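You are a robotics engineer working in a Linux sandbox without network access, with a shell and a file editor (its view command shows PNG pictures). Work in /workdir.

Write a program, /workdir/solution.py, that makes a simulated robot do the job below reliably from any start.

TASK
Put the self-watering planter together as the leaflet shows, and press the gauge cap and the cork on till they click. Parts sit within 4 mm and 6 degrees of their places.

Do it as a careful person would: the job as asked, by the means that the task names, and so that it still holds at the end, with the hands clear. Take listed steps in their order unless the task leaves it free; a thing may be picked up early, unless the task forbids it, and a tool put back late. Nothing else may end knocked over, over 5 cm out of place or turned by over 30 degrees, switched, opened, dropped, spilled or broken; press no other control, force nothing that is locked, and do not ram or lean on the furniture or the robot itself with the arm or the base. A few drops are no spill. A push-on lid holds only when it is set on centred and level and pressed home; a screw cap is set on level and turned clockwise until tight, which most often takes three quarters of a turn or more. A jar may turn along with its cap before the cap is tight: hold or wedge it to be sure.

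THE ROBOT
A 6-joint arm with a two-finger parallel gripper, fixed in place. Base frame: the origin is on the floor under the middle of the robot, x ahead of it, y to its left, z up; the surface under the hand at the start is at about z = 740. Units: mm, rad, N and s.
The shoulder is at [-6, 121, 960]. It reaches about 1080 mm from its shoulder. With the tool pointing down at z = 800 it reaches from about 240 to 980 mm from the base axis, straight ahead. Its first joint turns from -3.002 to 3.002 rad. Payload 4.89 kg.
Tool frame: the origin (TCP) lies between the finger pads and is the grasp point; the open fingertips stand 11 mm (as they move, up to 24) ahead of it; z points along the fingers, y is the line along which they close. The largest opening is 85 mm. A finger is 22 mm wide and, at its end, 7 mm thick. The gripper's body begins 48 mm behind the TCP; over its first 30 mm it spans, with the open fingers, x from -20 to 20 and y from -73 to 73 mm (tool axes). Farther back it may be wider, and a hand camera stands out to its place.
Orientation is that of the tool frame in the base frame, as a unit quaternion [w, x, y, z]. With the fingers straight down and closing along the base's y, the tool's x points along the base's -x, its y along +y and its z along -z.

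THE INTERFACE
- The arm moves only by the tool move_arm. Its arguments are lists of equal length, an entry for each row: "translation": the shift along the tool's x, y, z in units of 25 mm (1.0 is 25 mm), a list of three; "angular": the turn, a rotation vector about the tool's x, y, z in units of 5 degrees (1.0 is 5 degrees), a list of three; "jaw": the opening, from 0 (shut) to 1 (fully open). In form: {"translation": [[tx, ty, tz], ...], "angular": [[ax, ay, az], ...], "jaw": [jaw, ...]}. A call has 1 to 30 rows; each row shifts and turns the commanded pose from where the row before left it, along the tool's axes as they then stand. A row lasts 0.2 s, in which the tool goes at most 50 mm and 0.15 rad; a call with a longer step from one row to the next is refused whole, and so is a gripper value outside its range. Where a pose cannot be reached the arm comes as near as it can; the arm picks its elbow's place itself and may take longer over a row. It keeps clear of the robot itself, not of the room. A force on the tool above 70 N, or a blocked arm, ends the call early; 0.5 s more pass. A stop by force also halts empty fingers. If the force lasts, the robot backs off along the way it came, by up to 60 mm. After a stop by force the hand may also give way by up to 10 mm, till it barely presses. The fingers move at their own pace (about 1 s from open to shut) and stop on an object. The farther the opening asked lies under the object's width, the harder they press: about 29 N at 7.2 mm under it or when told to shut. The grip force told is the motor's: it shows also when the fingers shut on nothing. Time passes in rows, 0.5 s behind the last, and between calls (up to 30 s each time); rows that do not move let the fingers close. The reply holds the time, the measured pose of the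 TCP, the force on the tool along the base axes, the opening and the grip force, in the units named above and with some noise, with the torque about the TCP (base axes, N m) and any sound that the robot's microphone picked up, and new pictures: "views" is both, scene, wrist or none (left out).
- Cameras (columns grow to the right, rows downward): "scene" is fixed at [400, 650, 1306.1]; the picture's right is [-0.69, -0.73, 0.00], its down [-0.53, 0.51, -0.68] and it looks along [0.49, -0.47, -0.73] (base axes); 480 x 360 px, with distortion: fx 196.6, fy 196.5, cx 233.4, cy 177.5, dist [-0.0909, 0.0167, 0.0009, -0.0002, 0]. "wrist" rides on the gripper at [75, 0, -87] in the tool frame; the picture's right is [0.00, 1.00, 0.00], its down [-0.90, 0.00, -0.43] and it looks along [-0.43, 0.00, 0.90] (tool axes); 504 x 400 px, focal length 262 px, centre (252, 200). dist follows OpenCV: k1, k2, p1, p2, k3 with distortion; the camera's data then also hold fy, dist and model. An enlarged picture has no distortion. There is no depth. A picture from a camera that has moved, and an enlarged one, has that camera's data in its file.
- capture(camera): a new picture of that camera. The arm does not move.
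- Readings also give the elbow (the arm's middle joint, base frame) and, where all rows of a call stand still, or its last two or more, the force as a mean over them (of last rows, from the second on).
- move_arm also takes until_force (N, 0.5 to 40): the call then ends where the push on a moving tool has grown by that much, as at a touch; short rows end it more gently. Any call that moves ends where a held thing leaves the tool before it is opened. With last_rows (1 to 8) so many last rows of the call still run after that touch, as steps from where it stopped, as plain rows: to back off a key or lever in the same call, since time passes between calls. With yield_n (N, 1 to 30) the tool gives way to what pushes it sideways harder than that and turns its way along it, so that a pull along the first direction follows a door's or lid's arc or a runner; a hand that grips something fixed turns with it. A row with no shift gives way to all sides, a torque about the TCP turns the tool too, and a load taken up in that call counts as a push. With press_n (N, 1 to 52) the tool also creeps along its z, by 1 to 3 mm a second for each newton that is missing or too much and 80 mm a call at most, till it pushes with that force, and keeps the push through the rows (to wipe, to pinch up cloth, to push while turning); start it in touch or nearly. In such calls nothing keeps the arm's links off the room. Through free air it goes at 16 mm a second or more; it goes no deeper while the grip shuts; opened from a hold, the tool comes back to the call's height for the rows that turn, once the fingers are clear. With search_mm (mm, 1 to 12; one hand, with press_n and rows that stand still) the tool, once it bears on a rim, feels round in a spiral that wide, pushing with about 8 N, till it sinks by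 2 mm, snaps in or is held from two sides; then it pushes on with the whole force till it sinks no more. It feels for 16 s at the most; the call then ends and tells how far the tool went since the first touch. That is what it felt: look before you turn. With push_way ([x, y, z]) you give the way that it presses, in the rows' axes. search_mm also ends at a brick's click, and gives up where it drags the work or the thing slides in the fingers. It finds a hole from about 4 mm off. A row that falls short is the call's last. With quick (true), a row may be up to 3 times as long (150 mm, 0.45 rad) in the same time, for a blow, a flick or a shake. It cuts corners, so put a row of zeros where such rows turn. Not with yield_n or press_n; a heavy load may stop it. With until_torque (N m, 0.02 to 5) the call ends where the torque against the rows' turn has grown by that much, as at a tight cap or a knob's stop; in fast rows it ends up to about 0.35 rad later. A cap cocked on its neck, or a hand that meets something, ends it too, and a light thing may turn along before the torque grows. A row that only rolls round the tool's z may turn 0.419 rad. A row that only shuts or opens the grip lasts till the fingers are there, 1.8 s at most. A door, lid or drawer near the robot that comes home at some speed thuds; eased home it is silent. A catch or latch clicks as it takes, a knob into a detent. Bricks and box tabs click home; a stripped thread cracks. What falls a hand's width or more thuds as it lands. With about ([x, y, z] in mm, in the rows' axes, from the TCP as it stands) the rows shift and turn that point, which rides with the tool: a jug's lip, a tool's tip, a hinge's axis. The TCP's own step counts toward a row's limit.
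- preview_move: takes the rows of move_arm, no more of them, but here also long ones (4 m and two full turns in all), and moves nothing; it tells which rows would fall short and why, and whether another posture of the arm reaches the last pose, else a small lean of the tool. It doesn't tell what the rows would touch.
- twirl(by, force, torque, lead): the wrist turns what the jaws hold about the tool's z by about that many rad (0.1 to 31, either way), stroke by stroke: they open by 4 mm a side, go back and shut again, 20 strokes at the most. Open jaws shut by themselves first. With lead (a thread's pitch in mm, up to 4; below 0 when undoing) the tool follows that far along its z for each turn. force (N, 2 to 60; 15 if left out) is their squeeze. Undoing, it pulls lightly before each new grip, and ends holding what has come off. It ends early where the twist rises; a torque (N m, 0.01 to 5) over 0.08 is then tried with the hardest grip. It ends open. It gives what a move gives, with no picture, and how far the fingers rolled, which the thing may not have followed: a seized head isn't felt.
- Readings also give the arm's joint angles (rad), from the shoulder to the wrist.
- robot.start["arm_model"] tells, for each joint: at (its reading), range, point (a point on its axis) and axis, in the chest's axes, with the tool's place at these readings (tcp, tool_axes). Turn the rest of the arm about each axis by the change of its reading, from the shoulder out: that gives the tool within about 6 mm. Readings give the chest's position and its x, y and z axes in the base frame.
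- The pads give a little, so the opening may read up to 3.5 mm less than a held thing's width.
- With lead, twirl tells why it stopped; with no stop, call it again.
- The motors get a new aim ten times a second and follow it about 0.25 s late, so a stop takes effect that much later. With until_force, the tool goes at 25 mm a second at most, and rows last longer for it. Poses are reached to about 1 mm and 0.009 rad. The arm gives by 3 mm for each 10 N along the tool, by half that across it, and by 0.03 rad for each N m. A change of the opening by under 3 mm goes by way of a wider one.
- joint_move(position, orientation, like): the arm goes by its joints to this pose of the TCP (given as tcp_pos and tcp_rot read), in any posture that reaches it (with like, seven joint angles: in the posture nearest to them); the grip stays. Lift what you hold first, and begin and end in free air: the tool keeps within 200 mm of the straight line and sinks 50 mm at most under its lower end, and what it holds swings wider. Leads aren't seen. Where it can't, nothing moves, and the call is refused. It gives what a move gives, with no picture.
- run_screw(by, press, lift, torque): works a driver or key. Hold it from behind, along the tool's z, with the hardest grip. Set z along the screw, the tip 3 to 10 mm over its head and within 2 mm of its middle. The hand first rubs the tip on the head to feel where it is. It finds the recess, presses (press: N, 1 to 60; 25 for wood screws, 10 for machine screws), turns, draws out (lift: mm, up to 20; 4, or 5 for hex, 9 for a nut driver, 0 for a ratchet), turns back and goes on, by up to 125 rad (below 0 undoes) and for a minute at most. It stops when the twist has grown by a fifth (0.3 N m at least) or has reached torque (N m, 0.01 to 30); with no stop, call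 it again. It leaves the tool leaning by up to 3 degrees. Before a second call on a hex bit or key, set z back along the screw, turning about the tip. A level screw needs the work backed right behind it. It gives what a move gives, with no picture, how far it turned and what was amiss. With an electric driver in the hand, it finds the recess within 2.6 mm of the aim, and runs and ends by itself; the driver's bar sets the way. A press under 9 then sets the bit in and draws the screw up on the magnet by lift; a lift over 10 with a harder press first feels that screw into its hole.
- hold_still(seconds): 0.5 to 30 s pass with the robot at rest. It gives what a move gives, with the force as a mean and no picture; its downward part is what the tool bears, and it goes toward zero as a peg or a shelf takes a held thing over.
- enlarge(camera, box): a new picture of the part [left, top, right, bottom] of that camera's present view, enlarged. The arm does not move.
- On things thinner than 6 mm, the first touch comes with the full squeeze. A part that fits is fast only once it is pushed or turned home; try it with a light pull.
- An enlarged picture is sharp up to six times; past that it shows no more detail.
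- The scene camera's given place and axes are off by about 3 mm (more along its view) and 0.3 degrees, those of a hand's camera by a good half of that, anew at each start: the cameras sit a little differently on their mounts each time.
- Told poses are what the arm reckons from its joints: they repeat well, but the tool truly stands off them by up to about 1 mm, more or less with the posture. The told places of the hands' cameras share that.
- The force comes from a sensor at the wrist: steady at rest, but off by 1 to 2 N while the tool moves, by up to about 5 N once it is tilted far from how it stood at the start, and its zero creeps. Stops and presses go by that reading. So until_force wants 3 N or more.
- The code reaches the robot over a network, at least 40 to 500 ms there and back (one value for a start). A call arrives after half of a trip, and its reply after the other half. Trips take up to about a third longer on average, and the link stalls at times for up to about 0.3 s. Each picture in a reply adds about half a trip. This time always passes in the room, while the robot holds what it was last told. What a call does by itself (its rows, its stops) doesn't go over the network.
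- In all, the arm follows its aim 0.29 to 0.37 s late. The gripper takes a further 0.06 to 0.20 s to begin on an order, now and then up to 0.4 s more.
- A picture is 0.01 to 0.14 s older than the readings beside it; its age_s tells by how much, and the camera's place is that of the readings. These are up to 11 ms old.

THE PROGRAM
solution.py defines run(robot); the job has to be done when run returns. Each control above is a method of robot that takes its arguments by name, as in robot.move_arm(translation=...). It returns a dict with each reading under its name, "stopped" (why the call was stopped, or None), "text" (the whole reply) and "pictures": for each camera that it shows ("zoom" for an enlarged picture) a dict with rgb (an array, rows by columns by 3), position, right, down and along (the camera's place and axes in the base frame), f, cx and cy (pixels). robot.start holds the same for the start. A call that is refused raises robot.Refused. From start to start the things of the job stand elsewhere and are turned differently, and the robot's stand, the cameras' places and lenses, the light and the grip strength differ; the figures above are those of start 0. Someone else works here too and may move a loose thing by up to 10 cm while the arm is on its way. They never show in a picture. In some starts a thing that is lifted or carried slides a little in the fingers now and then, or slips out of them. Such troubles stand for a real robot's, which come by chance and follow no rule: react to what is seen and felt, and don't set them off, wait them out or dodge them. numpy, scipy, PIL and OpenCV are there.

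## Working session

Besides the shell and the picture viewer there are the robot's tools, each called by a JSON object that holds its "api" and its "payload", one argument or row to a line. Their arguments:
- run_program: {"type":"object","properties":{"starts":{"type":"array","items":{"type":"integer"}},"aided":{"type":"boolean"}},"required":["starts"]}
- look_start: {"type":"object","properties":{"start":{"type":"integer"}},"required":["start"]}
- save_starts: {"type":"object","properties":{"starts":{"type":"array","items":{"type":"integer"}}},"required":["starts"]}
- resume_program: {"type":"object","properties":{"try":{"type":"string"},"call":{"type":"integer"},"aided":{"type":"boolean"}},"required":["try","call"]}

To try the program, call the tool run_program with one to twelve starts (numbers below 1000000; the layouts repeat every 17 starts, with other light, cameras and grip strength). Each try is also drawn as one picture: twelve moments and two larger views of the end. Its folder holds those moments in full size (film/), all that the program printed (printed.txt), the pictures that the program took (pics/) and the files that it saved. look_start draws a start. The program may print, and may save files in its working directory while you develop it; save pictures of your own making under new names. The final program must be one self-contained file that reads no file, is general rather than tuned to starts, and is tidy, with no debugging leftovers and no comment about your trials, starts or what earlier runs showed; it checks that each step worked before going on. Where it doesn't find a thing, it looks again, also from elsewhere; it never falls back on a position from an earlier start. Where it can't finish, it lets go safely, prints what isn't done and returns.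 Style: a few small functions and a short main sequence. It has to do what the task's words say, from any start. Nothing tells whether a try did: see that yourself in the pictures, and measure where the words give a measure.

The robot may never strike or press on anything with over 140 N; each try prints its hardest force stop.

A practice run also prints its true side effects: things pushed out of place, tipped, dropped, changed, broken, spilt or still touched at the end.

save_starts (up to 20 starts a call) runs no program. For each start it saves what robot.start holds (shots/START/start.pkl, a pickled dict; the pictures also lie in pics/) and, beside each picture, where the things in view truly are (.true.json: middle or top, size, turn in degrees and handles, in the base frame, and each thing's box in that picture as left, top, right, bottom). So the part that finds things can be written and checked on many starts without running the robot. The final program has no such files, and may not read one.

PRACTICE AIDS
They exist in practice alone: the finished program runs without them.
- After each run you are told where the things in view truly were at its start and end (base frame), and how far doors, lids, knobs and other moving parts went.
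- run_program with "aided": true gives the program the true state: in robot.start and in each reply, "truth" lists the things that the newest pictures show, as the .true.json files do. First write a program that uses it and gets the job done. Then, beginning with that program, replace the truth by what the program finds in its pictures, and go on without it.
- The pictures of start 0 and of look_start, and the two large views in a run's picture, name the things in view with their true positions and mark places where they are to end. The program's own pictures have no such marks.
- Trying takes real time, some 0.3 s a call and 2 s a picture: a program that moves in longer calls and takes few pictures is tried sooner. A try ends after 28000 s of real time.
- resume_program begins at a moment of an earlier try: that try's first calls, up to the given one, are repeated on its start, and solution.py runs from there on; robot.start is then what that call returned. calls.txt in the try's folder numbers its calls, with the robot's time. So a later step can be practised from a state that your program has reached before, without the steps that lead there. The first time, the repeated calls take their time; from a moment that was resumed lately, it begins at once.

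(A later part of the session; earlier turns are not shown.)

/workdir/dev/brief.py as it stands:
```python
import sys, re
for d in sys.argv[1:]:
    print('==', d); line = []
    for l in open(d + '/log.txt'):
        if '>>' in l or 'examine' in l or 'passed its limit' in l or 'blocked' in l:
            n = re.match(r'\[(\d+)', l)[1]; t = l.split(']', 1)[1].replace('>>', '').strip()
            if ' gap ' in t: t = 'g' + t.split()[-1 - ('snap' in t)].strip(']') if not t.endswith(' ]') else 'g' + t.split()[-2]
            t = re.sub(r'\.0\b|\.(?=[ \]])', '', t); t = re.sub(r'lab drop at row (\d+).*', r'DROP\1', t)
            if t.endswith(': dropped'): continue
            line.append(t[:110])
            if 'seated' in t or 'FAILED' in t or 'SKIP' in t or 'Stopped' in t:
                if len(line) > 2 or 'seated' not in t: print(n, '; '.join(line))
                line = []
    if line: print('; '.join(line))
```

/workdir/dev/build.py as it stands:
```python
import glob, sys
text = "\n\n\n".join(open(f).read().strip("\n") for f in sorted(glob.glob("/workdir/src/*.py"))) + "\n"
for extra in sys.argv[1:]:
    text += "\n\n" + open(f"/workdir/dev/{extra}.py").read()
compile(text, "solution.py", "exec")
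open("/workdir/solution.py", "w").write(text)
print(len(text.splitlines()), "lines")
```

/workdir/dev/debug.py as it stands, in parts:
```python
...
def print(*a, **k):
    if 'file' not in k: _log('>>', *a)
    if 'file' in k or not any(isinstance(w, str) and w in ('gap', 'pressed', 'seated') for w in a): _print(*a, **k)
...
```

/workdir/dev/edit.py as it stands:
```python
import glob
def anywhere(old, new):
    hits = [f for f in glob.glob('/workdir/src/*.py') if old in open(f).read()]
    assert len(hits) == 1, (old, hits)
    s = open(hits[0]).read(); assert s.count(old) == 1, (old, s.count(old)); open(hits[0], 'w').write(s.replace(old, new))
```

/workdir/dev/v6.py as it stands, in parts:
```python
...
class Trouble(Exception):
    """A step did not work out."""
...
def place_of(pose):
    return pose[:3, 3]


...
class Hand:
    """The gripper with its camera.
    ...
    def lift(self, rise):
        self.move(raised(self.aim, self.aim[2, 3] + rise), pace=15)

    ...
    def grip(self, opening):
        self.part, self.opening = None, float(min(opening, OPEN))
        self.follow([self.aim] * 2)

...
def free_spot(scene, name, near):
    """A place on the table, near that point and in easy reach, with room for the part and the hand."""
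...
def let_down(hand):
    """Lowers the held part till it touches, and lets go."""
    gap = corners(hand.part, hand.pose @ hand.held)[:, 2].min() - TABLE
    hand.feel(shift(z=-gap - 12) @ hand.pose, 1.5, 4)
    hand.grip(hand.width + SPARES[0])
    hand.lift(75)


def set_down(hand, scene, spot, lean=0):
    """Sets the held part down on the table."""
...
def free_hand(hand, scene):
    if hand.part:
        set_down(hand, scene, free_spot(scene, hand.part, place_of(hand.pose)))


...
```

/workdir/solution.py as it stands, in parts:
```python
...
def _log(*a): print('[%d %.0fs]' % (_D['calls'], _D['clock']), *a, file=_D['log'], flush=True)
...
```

{"api": "run_program", "payload": {
  "starts": [61,66,70,71,72,73,74,75],
  "aided": true
}}

```text
start 61: the program ran to its end; ended at 443 s after 153 calls; force stops 0; side effects: none; picture: runs/041_start61/film.png
truly, at the start (base frame, mm): clay wick middle [737.0, 499.0, 758.0], turned 30.0 degrees; bamboo cover middle [500.0, 170.0, 758.0], turned -28.0 degrees; green potted succulent middle [879.0, 152.0, 795.0], turned 82.0 degrees; orange potted succulent middle [661.0, -114.0, 782.0], turned 126.0 degrees; blue potted succulent middle [874.0, -188.0, 789.0], turned -118.0 degrees; gauge tube middle [606.0, 20.0, 788.0], turned -168.0 degrees; red float middle [839.0, -63.0, 803.0], turned -94.0 degrees; gauge cap middle [566.0, 471.0, 765.0], turned -91.0 degrees; filler cork middle [863.0, 397.0, 755.0], turned -78.0 degrees
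truly, at the end (base frame, mm): clay wick middle [770.0, 241.0, 765.0], turned 90.0 degrees; bamboo cover middle [770.0, 199.0, 827.0], turned -90.0 degrees; green potted succulent middle [771.0, 307.0, 840.0], turned 146.0 degrees; orange potted succulent middle [661.0, -114.0, 782.0], turned 126.0 degrees; blue potted succulent middle [874.0, -188.0, 789.0], turned -118.0 degrees; gauge tube middle [606.0, 20.0, 788.0], turned -168.0 degrees; red float middle [839.0, -63.0, 803.0], turned -94.0 degrees; gauge cap middle [566.0, 471.0, 765.0], turned -91.0 degrees; filler cork middle [863.0, 397.0, 755.0], turned -78.0 degrees; ceramic trough middle [770.0, 200.0, 777.0], turned -90.0 degrees; planter leaflet middle [1044.0, 218.0, 873.0], turned -87.0 degrees

start 66: the program ran to its end; ended at 504 s after 158 calls; force stops 0; side effects: none; picture: runs/041_start66/film.png
truly, at the start (base frame, mm): clay wick middle [404.0, 328.0, 758.0], turned -139.0 degrees; bamboo cover middle [567.0, 174.0, 758.0], turned -90.0 degrees; green potted succulent middle [706.0, -149.0, 795.0], turned -71.0 degrees; orange potted succulent middle [822.0, 133.0, 782.0], turned 82.0 degrees; blue potted succulent middle [707.0, -43.0, 789.0], turned -101.0 degrees; gauge tube middle [629.0, -37.0, 788.0], turned 22.0 degrees; red float middle [867.0, -77.0, 803.0], turned -96.0 degrees; gauge cap middle [668.0, 641.0, 765.0], turned 75.0 degrees; filler cork middle [614.0, 553.0, 755.0], turned 24.0 degrees; gauge holder middle [871.0, -45.0, 758.0], turned -96.0 degrees
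truly, at the end (base frame, mm): clay wick middle [720.0, 241.0, 765.0], turned -90.0 degrees; bamboo cover middle [720.0, 200.0, 827.0], turned -90.0 degrees; green potted succulent middle [721.0, 308.0, 840.0], turned 84.0 degrees; orange potted succulent middle [822.0, 133.0, 782.0], turned 82.0 degrees; blue potted succulent middle [706.0, 3.0, 785.0], turned -107.0 degrees; gauge tube middle [629.0, -37.0, 788.0], turned 22.0 degrees; red float middle [867.0, -77.0, 803.0], turned -96.0 degrees; gauge cap middle [668.0, 641.0, 765.0], turned 75.0 degrees; filler cork middle [614.0, 553.0, 755.0], turned 24.0 degrees; ceramic trough middle [720.0, 200.0, 777.0], turned -90.0 degrees; planter leaflet middle [987.0, 262.0, 873.0], turned -86.0 degrees

start 70: the program ran to its end; ended at 386 s after 127 calls; force stops 0; side effects: none; picture: runs/041_start70/film.png
truly, at the start (base frame, mm): clay wick middle [803.0, 567.0, 758.0], turned -24.0 degrees; bamboo cover middle [406.0, 208.0, 758.0], turned 8.0 degrees; green potted succulent middle [565.0, 11.0, 795.0], turned 129.0 degrees; orange potted succulent middle [643.0, -129.0, 782.0], turned -16.0 degrees; blue potted succulent middle [442.0, 24.0, 789.0], turned -96.0 degrees; gauge tube middle [539.0, -189.0, 788.0], turned 42.0 degrees; red float middle [771.0, -144.0, 803.0], turned -88.0 degrees; gauge cap middle [566.0, 331.0, 765.0], turned -83.0 degrees; filler cork middle [679.0, 351.0, 755.0], turned 163.0 degrees
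truly, at the end (base frame, mm): clay wick middle [670.0, 189.0, 765.0], turned 90.0 degrees; bamboo cover middle [670.0, 150.0, 827.0], turned -90.0 degrees; green potted succulent middle [670.0, 258.0, 840.0], turned -158.0 degrees; orange potted succulent middle [643.0, -129.0, 782.0], turned -16.0 degrees; blue potted succulent middle [442.0, 24.0, 789.0], turned -96.0 degrees; gauge tube middle [539.0, -189.0, 788.0], turned 42.0 degrees; red float middle [771.0, -144.0, 803.0], turned -88.0 degrees; gauge cap middle [569.0, 335.0, 765.0], turned -82.0 degrees; filler cork middle [679.0, 351.0, 755.0], turned 163.0 degrees; ceramic trough middle [670.0, 150.0, 777.0], turned -90.0 degrees; planter leaflet middle [899.0, 234.0, 873.0], turned -88.0 degrees

start 71: the program ran to its end; ended at 398 s after 140 calls; force stops 0; side effects: none; picture: runs/041_start71/film.png
truly, at the start (base frame, mm): clay wick middle [579.0, 605.0, 758.0], turned -129.0 degrees; bamboo cover middle [444.0, 367.0, 758.0], turned -26.0 degrees; green potted succulent middle [715.0, -51.0, 795.0], turned -95.0 degrees; orange potted succulent middle [526.0, 105.0, 782.0], turned 76.0 degrees; blue potted succulent middle [623.0, 7.0, 789.0], turned 66.0 degrees; gauge tube middle [581.0, -73.0, 788.0], turned -161.0 degrees; red float middle [792.0, -63.0, 803.0], turned -104.0 degrees; gauge cap middle [792.0, 678.0, 765.0], turned 44.0 degrees; filler cork middle [732.0, 564.0, 755.0], turned 141.0 degrees; ceramic trough middle [720.0, 250.0, 777.0], turned -90.0 degrees
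truly, at the end (base frame, mm): clay wick middle [720.0, 291.0, 765.0], turned -90.0 degrees; bamboo cover middle [721.0, 249.0, 827.0], turned -90.0 degrees; green potted succulent middle [721.0, 357.0, 840.0], turned 111.0 degrees; orange potted succulent middle [526.0, 105.0, 782.0], turned 76.0 degrees; blue potted succulent middle [623.0, 7.0, 789.0], turned 66.0 degrees; gauge tube middle [581.0, -73.0, 788.0], turned -161.0 degrees; red float middle [792.0, -63.0, 803.0], turned -104.0 degrees; gauge cap middle [792.0, 678.0, 765.0], turned 44.0 degrees; filler cork middle [732.0, 564.0, 755.0], turned 141.0 degrees; ceramic trough middle [720.0, 250.0, 777.0], turned -90.0 degrees; planter leaflet middle [951.0, 339.0, 873.0], turned -104.0 degrees

start 72: the program ran to its end; ended at 293 s after 88 calls; force stops 0; side effects: none; picture: runs/041_start72/film.png
truly, at the start (base frame, mm): clay wick middle [648.0, 524.0, 758.0], turned 28.0 degrees; bamboo cover middle [437.0, 187.0, 758.0], turned -62.0 degrees; green potted succulent middle [639.0, 4.0, 795.0], turned -128.0 degrees; orange potted succulent middle [630.0, -142.0, 782.0], turned -71.0 degrees; blue potted succulent middle [721.0, -112.0, 789.0], turned 76.0 degrees; gauge tube middle [760.0, 327.0, 788.0], turned -149.0 degrees; red float middle [765.0, 16.0, 803.0], turned -89.0 degrees; gauge cap middle [766.0, 420.0, 765.0], turned -9.0 degrees; filler cork middle [455.0, 553.0, 755.0], turned 100.0 degrees; ceramic trough middle [670.0, 250.0, 777.0], turned -90.0 degrees
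truly, at the end (base frame, mm): clay wick middle [669.0, 291.0, 765.0], turned 90.0 degrees; bamboo cover middle [505.0, 217.0, 753.0], turned -90.0 degrees; green potted succulent middle [639.0, 4.0, 795.0], turned -128.0 degrees; blue potted succulent middle [721.0, -112.0, 789.0], turned 76.0 degrees; gauge tube middle [760.0, 327.0, 788.0], turned -149.0 degrees; red float middle [765.0, 16.0, 803.0], turned -89.0 degrees; gauge cap middle [766.0, 420.0, 765.0], turned -9.0 degrees; filler cork middle [455.0, 553.0, 755.0], turned 100.0 degrees; ceramic trough middle [670.0, 250.0, 777.0], turned -90.0 degrees; gauge holder middle [765.0, 48.0, 758.0], turned -89.0 degrees

start 73: the program ran to its end; ended at 405 s after 137 calls; force stops 0; side effects: none; picture: runs/041_start73/film.png
truly, at the start (base frame, mm): clay wick middle [482.0, 529.0, 758.0], turned -9.0 degrees; bamboo cover middle [548.0, 190.0, 758.0], turned -41.0 degrees; green potted succulent middle [779.0, 83.0, 795.0], turned 56.0 degrees; orange potted succulent middle [587.0, -15.0, 782.0], turned 34.0 degrees; blue potted succulent middle [695.0, -90.0, 789.0], turned -86.0 degrees; gauge tube middle [883.0, 357.0, 788.0], turned 168.0 degrees; red float middle [909.0, 26.0, 803.0], turned -62.0 degrees; gauge cap middle [632.0, 444.0, 765.0], turned 111.0 degrees; filler cork middle [813.0, 517.0, 755.0], turned 86.0 degrees; ceramic trough middle [770.0, 300.0, 777.0], turned -90.0 degrees
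truly, at the end (base frame, mm): clay wick middle [770.0, 341.0, 765.0], turned 90.0 degrees; bamboo cover middle [770.0, 301.0, 827.0], turned -90.0 degrees; green potted succulent middle [770.0, 409.0, 840.0], turned -153.0 degrees; orange potted succulent middle [587.0, -15.0, 782.0], turned 34.0 degrees; blue potted succulent middle [695.0, -90.0, 789.0], turned -86.0 degrees; gauge tube middle [883.0, 357.0, 788.0], turned 168.0 degrees; red float middle [909.0, 26.0, 803.0], turned -62.0 degrees; gauge cap middle [632.0, 444.0, 765.0], turned 111.0 degrees; filler cork middle [813.0, 517.0, 755.0], turned 86.0 degrees; ceramic trough middle [770.0, 300.0, 777.0], turned -90.0 degrees; planter leaflet middle [1032.0, 421.0, 873.0], turned -89.0 degrees

start 74: the program ran to its end; ended at 412 s after 138 calls; force stops 0; side effects: none; picture: runs/041_start74/film.png
truly, at the start (base frame, mm): clay wick middle [390.0, 564.0, 758.0], turned 138.0 degrees; bamboo cover middle [461.0, 213.0, 758.0], turned -79.0 degrees; green potted succulent middle [876.0, -92.0, 795.0], turned 141.0 degrees; orange potted succulent middle [683.0, -127.0, 782.0], turned 93.0 degrees; blue potted succulent middle [508.0, -60.0, 789.0], turned -99.0 degrees; gauge tube middle [713.0, -262.0, 788.0], turned -126.0 degrees; red float middle [773.0, -101.0, 803.0], turned -85.0 degrees; gauge cap middle [679.0, 463.0, 765.0], turned -53.0 degrees; filler cork middle [642.0, 399.0, 755.0], turned 4.0 degrees; ceramic trough middle [670.0, 150.0, 777.0], turned -90.0 degrees
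truly, at the end (base frame, mm): clay wick middle [670.0, 190.0, 765.0], turned -90.0 degrees; bamboo cover middle [670.0, 150.0, 827.0], turned -90.0 degrees; green potted succulent middle [671.0, 258.0, 840.0], turned 131.0 degrees; orange potted succulent middle [683.0, -127.0, 782.0], turned 93.0 degrees; blue potted succulent middle [508.0, -60.0, 789.0], turned -99.0 degrees; gauge tube middle [713.0, -262.0, 788.0], turned -126.0 degrees; red float middle [773.0, -101.0, 803.0], turned -85.0 degrees; gauge cap middle [679.0, 463.0, 765.0], turned -53.0 degrees; filler cork middle [642.0, 399.0, 755.0], turned 4.0 degrees; ceramic trough middle [670.0, 150.0, 777.0], turned -90.0 degrees; planter leaflet middle [879.0, 317.0, 873.0], turned -80.0 degrees

start 75: the program ran to its end; ended at 384 s after 134 calls; force stops 0; side effects: none; picture: runs/041_start75/film.png
truly, at the start (base frame, mm): clay wick middle [796.0, 602.0, 758.0], turned 35.0 degrees; bamboo cover middle [432.0, 92.0, 758.0], turned 25.0 degrees; green potted succulent middle [654.0, -78.0, 795.0], turned 89.0 degrees; orange potted succulent middle [862.0, -108.0, 782.0], turned 178.0 degrees; blue potted succulent middle [489.0, -207.0, 789.0], turned 67.0 degrees; gauge tube middle [497.0, -104.0, 788.0], turned 118.0 degrees; red float middle [785.0, -50.0, 803.0], turned -88.0 degrees; gauge cap middle [384.0, 424.0, 765.0], turned -26.0 degrees; filler cork middle [523.0, 267.0, 755.0], turned -31.0 degrees; ceramic trough middle [670.0, 200.0, 777.0], turned -90.0 degrees; gauge holder middle [784.0, -18.0, 758.0], turned -88.0 degrees
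truly, at the end (base frame, mm): clay wick middle [670.0, 242.0, 765.0], turned 90.0 degrees; bamboo cover middle [670.0, 200.0, 827.0], turned -90.0 degrees; green potted succulent middle [670.0, 308.0, 840.0], turned 93.0 degrees; orange potted succulent middle [862.0, -108.0, 782.0], turned 178.0 degrees; blue potted succulent middle [489.0, -207.0, 789.0], turned 67.0 degrees; gauge tube middle [497.0, -104.0, 788.0], turned 118.0 degrees; red float middle [785.0, -50.0, 803.0], turned -88.0 degrees; gauge cap middle [384.0, 424.0, 765.0], turned -26.0 degrees; filler cork middle [525.0, 268.0, 755.0], turned -32.0 degrees; ceramic trough middle [670.0, 200.0, 777.0], turned -90.0 degrees; planter leaflet middle [939.0, 205.0, 873.0], turned -91.0 degrees
```

```bash
cd /workdir && cp dev/v6.py solution.py; python3 dev/brief.py runs/041_start*; grep -h "truth blue" runs/041_start66/log.txt | cut -c1-160
```

```text
== runs/041_start61
87 DROP9; examine cover [738 179 828] 0 0.75 26.8s; located cover [738 179 828] lean 0 truth [734, 190, 833] 0; g0.6; cover seated
152 DROP7; examine green [882 257 769] 79 0.61 10.8s; located green [882 257 769] lean 79 truth [877, 257, 770] 79; g0.1; green seated
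== runs/041_start66
102 cover: it slipped out of the fingers; examine cover [566 162 753] 0 0.72 25.7s; located cover [566 162 753] lean 0 truth [566, 174, 758] 0; DROP7; examine cover [724 189 825] 4 0.73 25.9s; located cover [724 189 825] lean 4 truth [724, 200, 831] 4; g0.6; cover seated
157 DROP11; examine green [702 264 859] 48 0.63 10.5s; located green [702 264 859] lean 48 truth [705, 261, 858] 49; g-0.8; green seated
== runs/041_start70
85 DROP11; examine cover [587 152 805] 33 0.81 27.5s; located cover [587 152 805] lean 33 truth [580, 163, 807] 33; g0.3; cover seated
126 DROP7; examine green [640 190 886] 1 0.78 9.9s; located green [640 190 886] lean 1 truth [641, 190, 882] 0; g-0.5; green seated
== runs/041_start71
84 DROP8; examine cover [619 297 802] 25 0.74 26.6s; located cover [619 297 802] lean 25 truth [610, 306, 804] 26; g0.8; cover seated
139 DROP11; examine green [727 319 857] 50 0.59 11.3s; located green [727 319 857] lean 50 truth [726, 315, 857] 51; g-0.2; green seated
== runs/041_start72
87 cover: the fingers missed it; examine cover [390 183 753] 0 0.77 25.8s; located cover [390 183 753] lean 0 truth [385, 193, 758] 0; DROP9; examine cover [505 206 758] 175 0.75 26.1s; located cover [505 206 758] lean 175 truth [505, 217, 753] 175; cover FAILED the cover could not be put in
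87 green SKIPPED
== runs/041_start73
82 DROP9; examine cover [784 266 828] 0 0.73 28.2s; located cover [784 266 828] lean 0 truth [780, 277, 833] 0; g0.7; cover seated
136 DROP8; examine green [756 369 861] 51 0.59 12.0s; located green [756 369 861] lean 51 truth [757, 365, 857] 52; g-0.2; green seated
== runs/041_start74
85 DROP9; examine cover [696 151 828] 0 0.73 26.4s; located cover [696 151 828] lean 0 truth [694, 162, 833] 0; g0.1; cover seated
137 DROP7; examine green [802  41 771] 77 0.61 9.6s; located green [802  41 770] lean 77 truth [799, 45, 770] 79; g-0.3; green seated
== runs/041_start75
81 DROP11; examine cover [592 143 814] 24 0.72 26.4s; located cover [592 143 814] lean 24 truth [580, 148, 815] 24; g0.1; cover seated
133 DROP11; examine green [678 211 859] 50 0.55 11.3s; located green [678 211 859] lean 50 truth [677, 215, 857] 51; g-0.7; green seated
[112 362s]    truth blue [707.0, -43.0, 789.0] -> [706.0, 3.0, 785.0] -107.0 52 [728.0, 842.0]
```

```bash
cd /workdir && grep -n -B32 -A6 "truth blue" runs/041_start66/log.txt | cut -c1-200
```

```text
122-[88 312s]       mv 9 {'until_force': 6} [725.1, 205.7, 843.3] F [-0.5, -0.3, 0.6] w 40.9   
123-[89 314s]       mv 2  [725.0, 206.2, 843.4] F [0.0, 2.0, 0.5] w 21.3   
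124-[90 316s]    truth cover [724.0, 200.0, 830.0] -> [723.0, 200.0, 880.0] -92.0 4 [859.0, 902.0]
125-[90 316s]       mv 5  [724.4, 205.9, 892.8] F [0.4, -0.6, -2.1] w 21.3   
126-[91 318s]    truth cover [723.0, 200.0, 880.0] -> [791.0, 200.0, 953.0] -90.0 8 [928.0, 977.0]
127-[91 318s]       mv 6  [791.3, 206.3, 965.3] F [0.4, -0.4, -2.4] w 21.3   
128-[92 318s] fit020 track trough a=0.76 at [719.2 199.9 740. ] yaw -89.9 d [-0.  -0.2  0. ] [0. 0. 0.] err [-0.85 -0.08] dz 0.0
129-[93 320s]    truth cover [791.0, 200.0, 953.0] -> [720.0, 199.0, 863.0] -90.0 0 [845.0, 882.0]
130-[93 320s]       mv 6  [721.4, 205.7, 875.8] F [0.8, -0.5, -1.8] w 21.3   
131-[94 320s] fit021 measure_held cover a=0.71 at [718.4 199.6 845.5] yaw -89.7 d [ 0.5 -0.  -0.3] [-0.1  0.6 -0.2] err [-1.41  0.61] dz 0.1
132-[95 324s]    truth cover [720.0, 199.0, 863.0] -> [720.0, 200.0, 836.0] -90.0 0 [817.0, 855.0]
133-[95 324s]       mv 4  [721.8, 206.0, 848.7] F [0.0, -0.1, -2.1] w 21.3   
134-[96 327s]    truth cover [720.0, 200.0, 836.0] -> [720.0, 200.0, 827.0] -90.0 0 [809.0, 845.0]
135-[96 327s]       mv 9 {'until_force': 6} [721.7, 206.2, 839.9] F [0.2, 0.3, 0.4] w 21.3  stopped in row 9: the force on the tool changed by as much as was asked; the commanded pos 
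136-[96 327s] >> cover gap [-0.2  0.3  0.6] 
137-[97 328s]       mv 2  [721.6, 206.4, 839.9] F [0.1, -0.1, -0.4] w 28.3   
138-[98 330s]       mv 5  [721.8, 206.0, 885.5] F [0.7, -0.4, -0.1] w 28.3   
139-[99 334s]       mv 16  [718.8, 199.5, 934.6] F [-0.3, 0.0, -0.2] w 85.1   
140-[101 339s]       mv 16  [718.9, 199.5, 934.4] F [0.1, -0.3, -0.2] w 85.1   
141-[102 339s] fit022 is_seated cover a=0.71 at [719.7 199.7 808.9] yaw -89.9 d [ 0.5 -0.3 -0.1] [ 0.  -0.2 -0. ] err [-0.37 -0.34] dz -0.4
142-[102 339s] >> cover seated 
143-[103 344s]       mv 12  [706.7, -151.1, 879.6] F [0.4, 0.2, -0.2] w 76.4   
144-[104 345s]       mv 2  [706.8, -150.9, 879.7] F [0.5, -0.4, -0.1] w 76.4   
145-[105 345s] fit023 track green a=0.74 at [ 705.8 -149.6  740. ] yaw -0.0 d [-1.8  0.4  0. ] [0. 0. 0.] err [-0.18 -0.6 ] dz 0.0
146-[106 347s]       mv 2  [705.6, -149.3, 849.8] F [0.4, -0.3, 0.3] w 76.4   
147-[107 350s]       mv 9 {'until_force': 6} [705.7, -149.4, 805.3] F [0.2, -0.3, 0.0] w 76.4   
148-[108 352s]       mv 2  [705.9, -149.5, 805.6] F [0.4, -0.3, 2.7] w 56.8   
149-[109 354s]    truth green [706.0, -149.0, 795.0] -> [712.0, -156.0, 797.0] -68.0 10 [736.0, 858.0]
150-[109 354s]       mv 5  [706.2, -150.1, 857.9] F [0.7, -0.9, 6.2] w 25.3   
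151-[110 356s]       mv 2  [706.2, -150.3, 857.9] F [2.1, -1.1, 5.0] w 25.3   
152-[111 357s]       mv 2  [706.7, -150.2, 857.8] F [1.1, -1.0, 7.1] w 25.3   
153-[112 362s]    truth green [712.0, -156.0, 797.0] -> [705.0, 261.0, 858.0] -8.0 49 [792.0, 924.0]
154:[112 362s]    truth blue [707.0, -43.0, 789.0] -> [706.0, 3.0, 785.0] -107.0 52 [728.0, 842.0]
155-[112 362s]       mv 14  [719.5, 307.0, 1011.9] F [0.8, -0.5, 0.2] w 47.1   
156-[112 362s] >> lab drop at row 11 [717. 232. 998.]
157-[112 362s] >> green: dropped
158-[113 364s]       mv 4  [718.8, 307.8, 1130.1] F [0.6, -0.4, 0.2] w 85.1   
159-[114 368s]       mv 16  [469.8, 420.4, 1129.7] F [0.4, -0.7, 0.0] w 84.7   
160-[116 373s]       mv 14  [470.8, 0.1, 1129.9] F [0.3, -0.3, -0.1] w 85.1   
```

View /workdir/runs/041_start66/film.png

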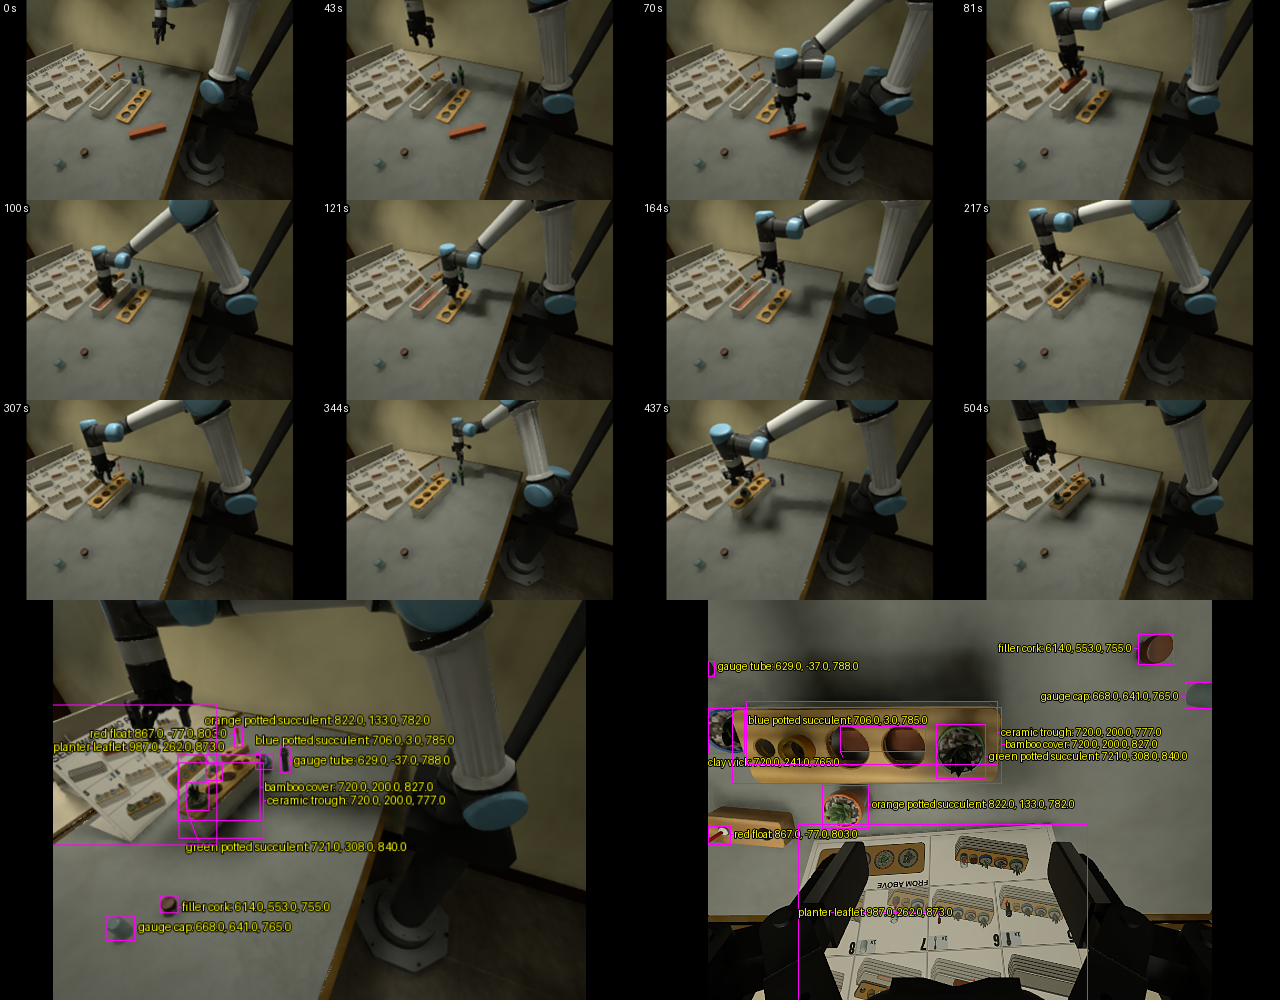

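```bash
cd /workdir && cat > /tmp/wd.py <<'EOF'
import re, glob, collections
drops = []
for f in sorted(glob.glob('/workdir/runs/0[234]*/log.txt')):
    prev = None; hold = None
    for l in open(f):
        m = re.match(r'\[(\d+) .*mv (\d+) (.*?)\[.*\] w ([\d.]+)', l)
        if 'lab drop' in l: hold = None
        if not m: continue
        n, rows, opt, w = int(m[1]), int(m[2]), m[3], float(m[4])
        if hold:
            if w > hold[0] + 3 or w < 4:
                drops.append((round(hold[0] - hold[1], 1), f.split('/')[-2], hold[2], hold[0])); hold = None
            else: hold[1] = min(hold[1], w)
        elif prev and 'until_force' in prev[0] and rows == 2 and not opt.strip() and 4 < w < prev[1] - 3: hold = [w, w, n]
        prev = (opt, w)
print(len(drops), collections.Counter(int(d[0]) for d in drops)); print(sorted(drops, reverse=True)[:14])
EOF
python3 /tmp/wd.py
```

```text
535 Counter({0: 531, 1: 3, 9: 1})
[(9.8, '028_start33', 29, 30.1), (1.1, '028_start28', 267, 31.0), (1.1, '028_start28', 195, 31.0), (1.1, '024_start26', 135, 30.8), (0.8, '036_start63', 364, 31.2), (0.8, '034_start59', 151, 30.8), (0.8, '031_start48', 143, 56.7), (0.8, '030_start40', 175, 30.4), (0.8, '030_start37', 144, 30.8), (0.8, '024_start24', 182, 31.6), (0.6, '035_start60', 220, 56.7), (0.6, '031_start38', 49, 21.3), (0.5, '036_start62', 684, 31.3), (0.5, '031_start48', 93, 21.3)]
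```

```bash
cd /workdir && grep -A14 "^\[29 " runs/028_start33/log.txt | grep " mv " | cut -c1-120 | head -12; python3 - <<'EOF'
exec(open('/workdir/dev/edit.py').read())
anywhere('''    pose is where it was measured and aim where it is commanded to be; part names what it holds,
    and held is that part's pose in the tool frame.
''', '''    pose is where it was measured and aim where it is commanded to be; part names what it holds,
    held is that part's pose in the tool frame, and span the opening on it (None once it has slid out of that grip).
''')
anywhere('''        self.part, self.held, self.clicked = None, None, False''', '''        self.part, self.held, self.span, self.clicked = None, None, None, False''')
anywhere('''                raise Trouble("it slipped out of the fingers")
''', '''                raise Trouble("it slipped out of the fingers")
            if self.part and self.span and self.width < self.span - 4:
                self.span = None
                raise Trouble("it slid out of its grip")
''')
anywhere('''    hand.part, hand.held, hand.clicked = name, grip.held, False''', '''    hand.part, hand.held, hand.span, hand.clicked = name, grip.held, hand.width, False''')
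anywhere('''def free_hand(hand, scene):
    if hand.part:
        set_down(hand, scene, free_spot(scene, hand.part, place_of(hand.pose)))
''', '''def free_hand(hand, scene):
    """Sets a held part down in the open; one that has slid out of its grip, right where it hangs."""
    if hand.part and hand.span:
        set_down(hand, scene, free_spot(scene, hand.part, place_of(hand.pose)))
    elif hand.part:
        let_down(hand)
''')
EOF
python3 dev/build.py && python3 dev/lint.py && cp solution.py dev/v6.py
cat > dev/lab3.py <<'EOF'
# practice only: the fingers lose each pot and the tube in the first lift and shut again higher up
_SLIDE = dict(green=(35, 55), orange=(20, 32), blue=(28, 45), tube=(17, 20))
_lift = Hand.lift
def _lab_lift(hand, rise):
    if rise == 50 and hand.part in _SLIDE:
        rng = np.random.default_rng(int(hand.pose[0, 3] * 10)); up = rng.uniform(*_SLIDE.pop(hand.part))
        part = hand.part; hand.grip(hand.width + 6); _lift(hand, up); hand.grip(0); hand.part = part
        _log('>>', 'lab slide', part, round(up), 'w', hand.width)
        rise = rng.choice([5, 30])
    _lift(hand, rise)
Hand.lift = _lab_lift
EOF
python3 dev/build.py debug lab3
```

```text
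[29 79s]       mv 2  [677.4, 665.2, 792.6] F [1.2, 1.1, -0.6] w 30.1   
[30 81s]       mv 5  [677.0, 665.1, 843.2] F [0.7, 0.7, -0.4] w 20.3   
[31 82s]       mv 20  [677.2, 665.2, 844.4] F [0.6, 0.9, 1.2] w 0.0  stopped in row 2: the held thing left the tool; the
[32 84s]       mv 9  [615.5, 598.5, 1129.2] F [0.1, 0.6, -1.0] w 0.0   
[33 87s]       mv 9  [469.9, 421.0, 1129.8] F [0.1, 0.1, -0.2] w 85.1   
[35 91s]       mv 14  [469.3, 0.1, 1130.2] F [0.2, 0.3, 0.3] w 85.1   
[37 94s]       mv 11  [759.4, -20.2, 1130.0] F [0.0, 0.0, -0.4] w 85.1   
[39 98s]       mv 15  [719.2, 439.8, 1128.5] F [0.2, 0.6, 0.0] w 85.1   
[40 100s]       mv 2  [720.1, 438.9, 1129.6] F [0.2, 0.5, -0.5] w 85.1   
1317 lines
long []
triple blank []
unused def run
longest [(24, 'take'), (23, 'install'), (22, 'follow'), (21, 'put_in'), (21, '__init__'), (20, 'draw_out')]
[]
1427 lines
```

{"api": "run_program", "payload": {
  "starts": [76,77,78,79,80],
  "aided": true
}}

```text
start 76: the program ran to its end; ended at 922 s after 332 calls; force stops 0; side effects: none; picture: runs/042_start76/film.png
truly, at the start (base frame, mm): clay wick middle [498.0, 693.0, 758.0], turned 141.0 degrees; bamboo cover middle [420.0, 309.0, 758.0], turned -118.0 degrees; green potted succulent middle [839.0, -56.0, 795.0], turned 16.0 degrees; orange potted succulent middle [421.0, -14.0, 782.0], turned 154.0 degrees; blue potted succulent middle [451.0, 90.0, 789.0], turned 19.0 degrees; gauge tube middle [770.0, 365.0, 788.0], turned -16.0 degrees; red float middle [620.0, -11.0, 803.0], turned -94.0 degrees; gauge cap middle [735.0, 563.0, 765.0], turned -171.0 degrees; filler cork middle [674.0, 509.0, 755.0], turned 168.0 degrees
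truly, at the end (base frame, mm): bamboo cover middle [670.0, 300.0, 827.0], turned -90.0 degrees; green potted succulent middle [671.0, 407.0, 840.0], turned 51.0 degrees; orange potted succulent middle [670.0, 339.0, 827.0], turned -162.0 degrees; blue potted succulent middle [671.0, 272.0, 834.0], turned 64.0 degrees; gauge tube middle [670.0, 172.0, 805.0], turned 29.0 degrees; red float middle [670.0, 171.0, 818.0], turned -49.0 degrees; gauge cap middle [670.0, 172.0, 871.0], turned -126.0 degrees; filler cork middle [670.0, 217.0, 845.0], turned -43.0 degrees; ceramic trough middle [670.0, 300.0, 777.0], turned -90.0 degrees; gauge holder middle [623.0, 21.0, 758.0], turned -94.0 degrees; planter leaflet middle [911.0, 435.0, 873.0], turned -90.0 degrees
green: it is no longer where it was
green: it slid out of its grip
orange: it slid out of its grip
blue: it slid out of its grip
tube: it slid out of its grip

start 77: the program ran to its end; ended at 965 s after 365 calls; force stops 0; side effects: none; picture: runs/042_start77/film.png
truly, at the start (base frame, mm): clay wick middle [719.0, 647.0, 758.0], turned -87.0 degrees; bamboo cover middle [510.0, 271.0, 758.0], turned 146.0 degrees; green potted succulent middle [895.0, -89.0, 795.0], turned 35.0 degrees; orange potted succulent middle [538.0, -13.0, 782.0], turned 38.0 degrees; blue potted succulent middle [765.0, -133.0, 789.0], turned 52.0 degrees; gauge tube middle [869.0, 106.0, 788.0], turned -38.0 degrees; red float middle [777.0, -25.0, 803.0], turned -99.0 degrees; gauge cap middle [587.0, 435.0, 765.0], turned 62.0 degrees; filler cork middle [814.0, 448.0, 755.0], turned 104.0 degrees
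truly, at the end (base frame, mm): bamboo cover middle [771.0, 250.0, 827.0], turned -90.0 degrees; green potted succulent middle [771.0, 359.0, 840.0], turned 80.0 degrees; orange potted succulent middle [772.0, 290.0, 827.0], turned 79.0 degrees; blue potted succulent middle [772.0, 222.0, 834.0], turned 96.0 degrees; gauge tube middle [771.0, 123.0, 805.0], turned 7.0 degrees; red float middle [771.0, 122.0, 818.0], turned -55.0 degrees; gauge cap middle [771.0, 123.0, 871.0], turned 120.0 degrees; filler cork middle [771.0, 167.0, 846.0], turned -79.0 degrees; ceramic trough middle [770.0, 250.0, 777.0], turned -90.0 degrees; gauge holder middle [783.0, 6.0, 758.0], turned -99.0 degrees; planter leaflet middle [960.0, 379.0, 873.0], turned -88.0 degrees
green: it slid out of its grip
orange: it slid out of its grip
blue: it slid out of its grip
tube: it slid out of its grip
cap: it slipped out of the fingers

start 78: the program ran to its end; ended at 775 s after 309 calls; force stops 0; side effects: none; picture: runs/042_start78/film.png
truly, at the start (base frame, mm): clay wick middle [737.0, 499.0, 758.0], turned 30.0 degrees; bamboo cover middle [500.0, 170.0, 758.0], turned -28.0 degrees; green potted succulent middle [878.0, 152.0, 795.0], turned 82.0 degrees; orange potted succulent middle [661.0, -114.0, 782.0], turned 126.0 degrees; blue potted succulent middle [874.0, -187.0, 789.0], turned -118.0 degrees; gauge tube middle [606.0, 20.0, 788.0], turned -168.0 degrees; red float middle [839.0, -63.0, 803.0], turned -94.0 degrees; gauge cap middle [566.0, 472.0, 765.0], turned -91.0 degrees; filler cork middle [863.0, 397.0, 755.0], turned -78.0 degrees; ceramic trough middle [770.0, 200.0, 777.0], turned -90.0 degrees; gauge holder middle [841.0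, -31.0, 758.0], turned -94.0 degrees
truly, at the end (base frame, mm): bamboo cover middle [770.0, 200.0, 827.0], turned -90.0 degrees; green potted succulent middle [771.0, 307.0, 840.0], turned 135.0 degrees; orange potted succulent middle [771.0, 239.0, 827.0], turned 173.0 degrees; blue potted succulent middle [771.0, 171.0, 834.0], turned -74.0 degrees; gauge tube middle [771.0, 71.0, 805.0], turned -123.0 degrees; red float middle [770.0, 71.0, 818.0], turned -50.0 degrees; gauge cap middle [771.0, 71.0, 871.0], turned -45.0 degrees; filler cork middle [770.0, 117.0, 845.0], turned -3.0 degrees; ceramic trough middle [770.0, 200.0, 777.0], turned -90.0 degrees; gauge holder middle [841.0, -31.0, 758.0], turned -94.0 degrees; planter leaflet middle [1044.0, 218.0, 873.0], turned -87.0 degrees
green: it slid out of its grip
orange: it slid out of its grip
blue: it slid out of its grip
tube: it slid out of its grip

start 79: the program ran to its end; ended at 858 s after 322 calls; force stops 0; side effects: none; picture: runs/042_start79/film.png
truly, at the start (base frame, mm): clay wick middle [623.0, 606.0, 758.0], turned 9.0 degrees; bamboo cover middle [474.0, 392.0, 758.0], turned 179.0 degrees; green potted succulent middle [472.0, 167.0, 795.0], turned -7.0 degrees; orange potted succulent middle [558.0, 205.0, 782.0], turned 27.0 degrees; blue potted succulent middle [533.0, -4.0, 789.0], turned -151.0 degrees; gauge tube middle [738.0, -127.0, 788.0], turned -40.0 degrees; red float middle [806.0, -9.0, 803.0], turned -88.0 degrees; gauge cap middle [818.0, 338.0, 765.0], turned -127.0 degrees; filler cork middle [827.0, 521.0, 755.0], turned -157.0 degrees
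truly, at the end (base frame, mm): bamboo cover middle [720.0, 300.0, 827.0], turned -90.0 degrees; green potted succulent middle [719.0, 409.0, 840.0], turned 38.0 degrees; orange potted succulent middle [720.0, 340.0, 827.0], turned 76.0 degrees; blue potted succulent middle [721.0, 273.0, 834.0], turned -106.0 degrees; gauge tube middle [721.0, 172.0, 805.0], turned 5.0 degrees; red float middle [721.0, 172.0, 818.0], turned -43.0 degrees; gauge cap middle [721.0, 172.0, 871.0], turned -12.0 degrees; filler cork middle [720.0, 217.0, 845.0], turned -82.0 degrees; ceramic trough middle [720.0, 300.0, 777.0], turned -90.0 degrees; gauge holder middle [806.0, 23.0, 758.0], turned -88.0 degrees; planter leaflet middle [968.0, 417.0, 873.0], turned -90.0 degrees
green: it is no longer where it was
green: it slid out of its grip
orange: it slid out of its grip
blue: it slid out of its grip
tube: it slid out of its grip

start 80: the program ran to its end; ended at 1023 s after 382 calls; force stops 0; side effects: none; picture: runs/042_start80/film.png
truly, at the start (base frame, mm): clay wick middle [634.0, 560.0, 758.0], turned -88.0 degrees; bamboo cover middle [494.0, 276.0, 758.0], turned -85.0 degrees; green potted succulent middle [625.0, 54.0, 795.0], turned 85.0 degrees; orange potted succulent middle [871.0, 175.0, 782.0], turned -78.0 degrees; blue potted succulent middle [766.0, 62.0, 789.0], turned -121.0 degrees; gauge tube middle [739.0, -84.0, 788.0], turned 35.0 degrees; red float middle [908.0, 16.0, 803.0], turned -84.0 degrees; gauge cap middle [859.0, 519.0, 765.0], turned -33.0 degrees; filler cork middle [547.0, 611.0, 755.0], turned 55.0 degrees; ceramic trough middle [770.0, 300.0, 777.0], turned -90.0 degrees
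truly, at the end (base frame, mm): bamboo cover middle [770.0, 300.0, 827.0], turned -90.0 degrees; green potted succulent middle [771.0, 407.0, 840.0], turned 126.0 degrees; orange potted succulent middle [771.0, 339.0, 827.0], turned -15.0 degrees; blue potted succulent middle [771.0, 272.0, 834.0], turned -79.0 degrees; gauge tube middle [770.0, 172.0, 805.0], turned 80.0 degrees; red float middle [770.0, 172.0, 818.0], turned -48.0 degrees; gauge cap middle [770.0, 172.0, 871.0], turned 44.0 degrees; filler cork middle [770.0, 217.0, 846.0], turned 99.0 degrees; ceramic trough middle [770.0, 300.0, 777.0], turned -90.0 degrees; gauge holder middle [905.0, 48.0, 758.0], turned -84.0 degrees; planter leaflet middle [1033.0, 414.0, 873.0], turned -88.0 degrees
cover: the fingers missed it
green: it slid out of its grip
green: it slid out of its grip
orange: it slipped out of the fingers
orange: it slipped out of the fingers
blue: it slid out of its grip
blue: it slipped out of the fingers
tube: it slid out of its grip
```

```bash
cd /workdir; python3 dev/brief.py runs/042_start77 runs/042_start80 | cut -c1-420; echo; grep -h -e "truth holder" -e "truth leaflet" -e "truth trough" -e "NOT SEATED" -e ">> way" runs/042_start*/log.txt | cut -c1-150; python3 dev/build.py && python3 dev/lint.py && cp solution.py dev/v6.py && tail -62 solution.py
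```

```text
== runs/042_start77
111 lab slide green 49 w 27.7; green: it slid out of its grip; examine green [897 -89 798] 1 0.66 13.2s; located green [897 -89 799] lean 0 truth [896, -89, 795] 0; g0.1; green seated
159 lab slide orange 27 w 24.8; orange: it slid out of its grip; examine orange [542 -15 792] 0 0.79 9.9s; located orange [542 -15 792] lean 0 truth [541, -15, 782] 0; g-0.; orange seated
206 lab slide blue 31 w 38.5; blue: it slid out of its grip; examine blue [ 766 -133  796] 2 0.68 9.6s; located blue [ 766 -133  797] lean 0 truth [765, -133, 789] 0; g-0.2; blue seated
254 lab slide tube 17 w 21.6; tube: it slid out of its grip; examine tube [869 107 799] 0 0.74 15.1s; located tube [869 107 799] lean 0 truth [868, 107, 788] 0; g0.; tube seated
343 cap: it slipped out of the fingers; examine cap [638 331 755] 90 0.50 10.9s; located cap [638 331 755] lean 90 truth [632, 336, 756] 90; g1.9; cap seated snap
== runs/042_start80
81 cover: the fingers missed it; examine cover [562 306 753] 0 0.78 35.6s; located cover [562 306 753] lean 0 truth [561, 317, 758] 0; g0.4; cover seated
150 lab slide green 49 w 25.2; green: it slid out of its grip; examine green [626  55 799] 1 0.69 10.9s; located green [626  55 799] lean 0 truth [626, 55, 795] 0; green: it slid out of its grip; examine green [619  63 798] 1 0.69 10.2s; located green [619  63 799] lean 0 truth [618, 63, 795] 0; g-0.4; green seated
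195 lab slide orange 23 w 37.5; orange: it slipped out of the fingers; orange: it slipped out of the fingers; examine orange [876 166 792] 1 0.75 10.8s; located orange [876 166 792] lean 1 truth [876, 166, 782] 0; g-0.3; orange seated
266 lab slide blue 31 w 39.5; blue: it slid out of its grip; examine blue [767  62 796] 1 0.69 10.2s; located blue [767  62 797] lean 0 truth [766, 62, 789] 0; blue: it slipped out of the fingers; examine blue [775  65 796] 1 0.71 9.5s; located blue [775  65 797] lean 0 truth [775, 65, 789] 0; g2.; blue seated
313 lab slide tube 19 w 21.5; tube: it slid out of its grip; examine tube [740 -85 798] 0 0.75 11.5s; located tube [740 -85 799] lean 0 truth [740, -85, 788] 0; g-0.; tube seated
361 g8.; g1.3; cap seated snap

1317 lines
long []
triple blank []
unused def run
longest [(24, 'take'), (23, 'install'), (22, 'follow'), (21, 'put_in'), (21, '__init__'), (20, 'draw_out')]
[]
    seated = max(np.hypot(x, y), z) < 4 and (hand.clicked if STEPS[name].clicks else lean_of(pose) < 6)
    scene[name] = seat if seated else pose
    return seated


# ---------------------------------------------------------------- the job

def free_hand(hand, scene):
    """Sets a held part down in the open; one that has slid out of its grip, right where it hangs."""
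    if hand.part and hand.span:
        set_down(hand, scene, free_spot(scene, hand.part, place_of(hand.pose)))
    elif hand.part:
        let_down(hand)


def install(hand, scene, name):
    """Works on one part until it is seen in its place."""
    for _ in range(10):
        try:
            free_hand(hand, scene)
            found = name in scene or locate(hand, scene, name)
            if found and name == "cover" and lean_of(scene[name]) > 90:
                break
            if found and name in FALLEN and lean_of(scene[name]) > 30:
                stand_up(hand, scene, name)
                continue
            if found:
                put_in(hand, scene, name)
            if is_seated(hand, scene, name):
                scene.planter.append(name)
                return
            if not found and name not in scene:
                break
        except Blocked:
            raise
        except Trouble as trouble:
            print(f"{name}: {trouble}")
    raise Trouble(f"the {name} could not be put in")


def withdraw(hand, scene):
    """Leaves the hand empty and well above the table."""
    with suppress(Trouble):
        free_hand(hand, scene)
    with suppress(Trouble):
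        if hand.part:
            let_down(hand)
    with suppress(Trouble):
        hand.move(raised(hand.pose, 1050))


def run(robot):
    hand, scene = Hand(robot), Scene()
    try:
        explore(hand, scene)
        calibrate(hand, scene)
        for name in STEPS:
            install(hand, scene, name)
    except Trouble as trouble:
        print(f"Stopped: {trouble}. Not done: {', '.join(name for name in STEPS if name not in scene.planter)}.")
    finally:
        withdraw(hand, scene)
```

```bash
cd /workdir && python3 - <<'EOF'
exec(open('/workdir/dev/edit.py').read())
anywhere('''name, grip.held, hand.width, False
    hand.lift(50)''', '''name, grip.held, hand.width, False
    hand.lift(75)''')
EOF
python3 dev/build.py && python3 dev/lint.py && cp solution.py dev/v6.py && md5sum solution.py
```

```text
1317 lines
long []
triple blank []
unused def run
longest [(24, 'take'), (23, 'install'), (22, 'follow'), (21, 'put_in'), (21, '__init__'), (20, 'draw_out')]
[]
9b7d869aab785aa17309e99dad4c2179  solution.py
```

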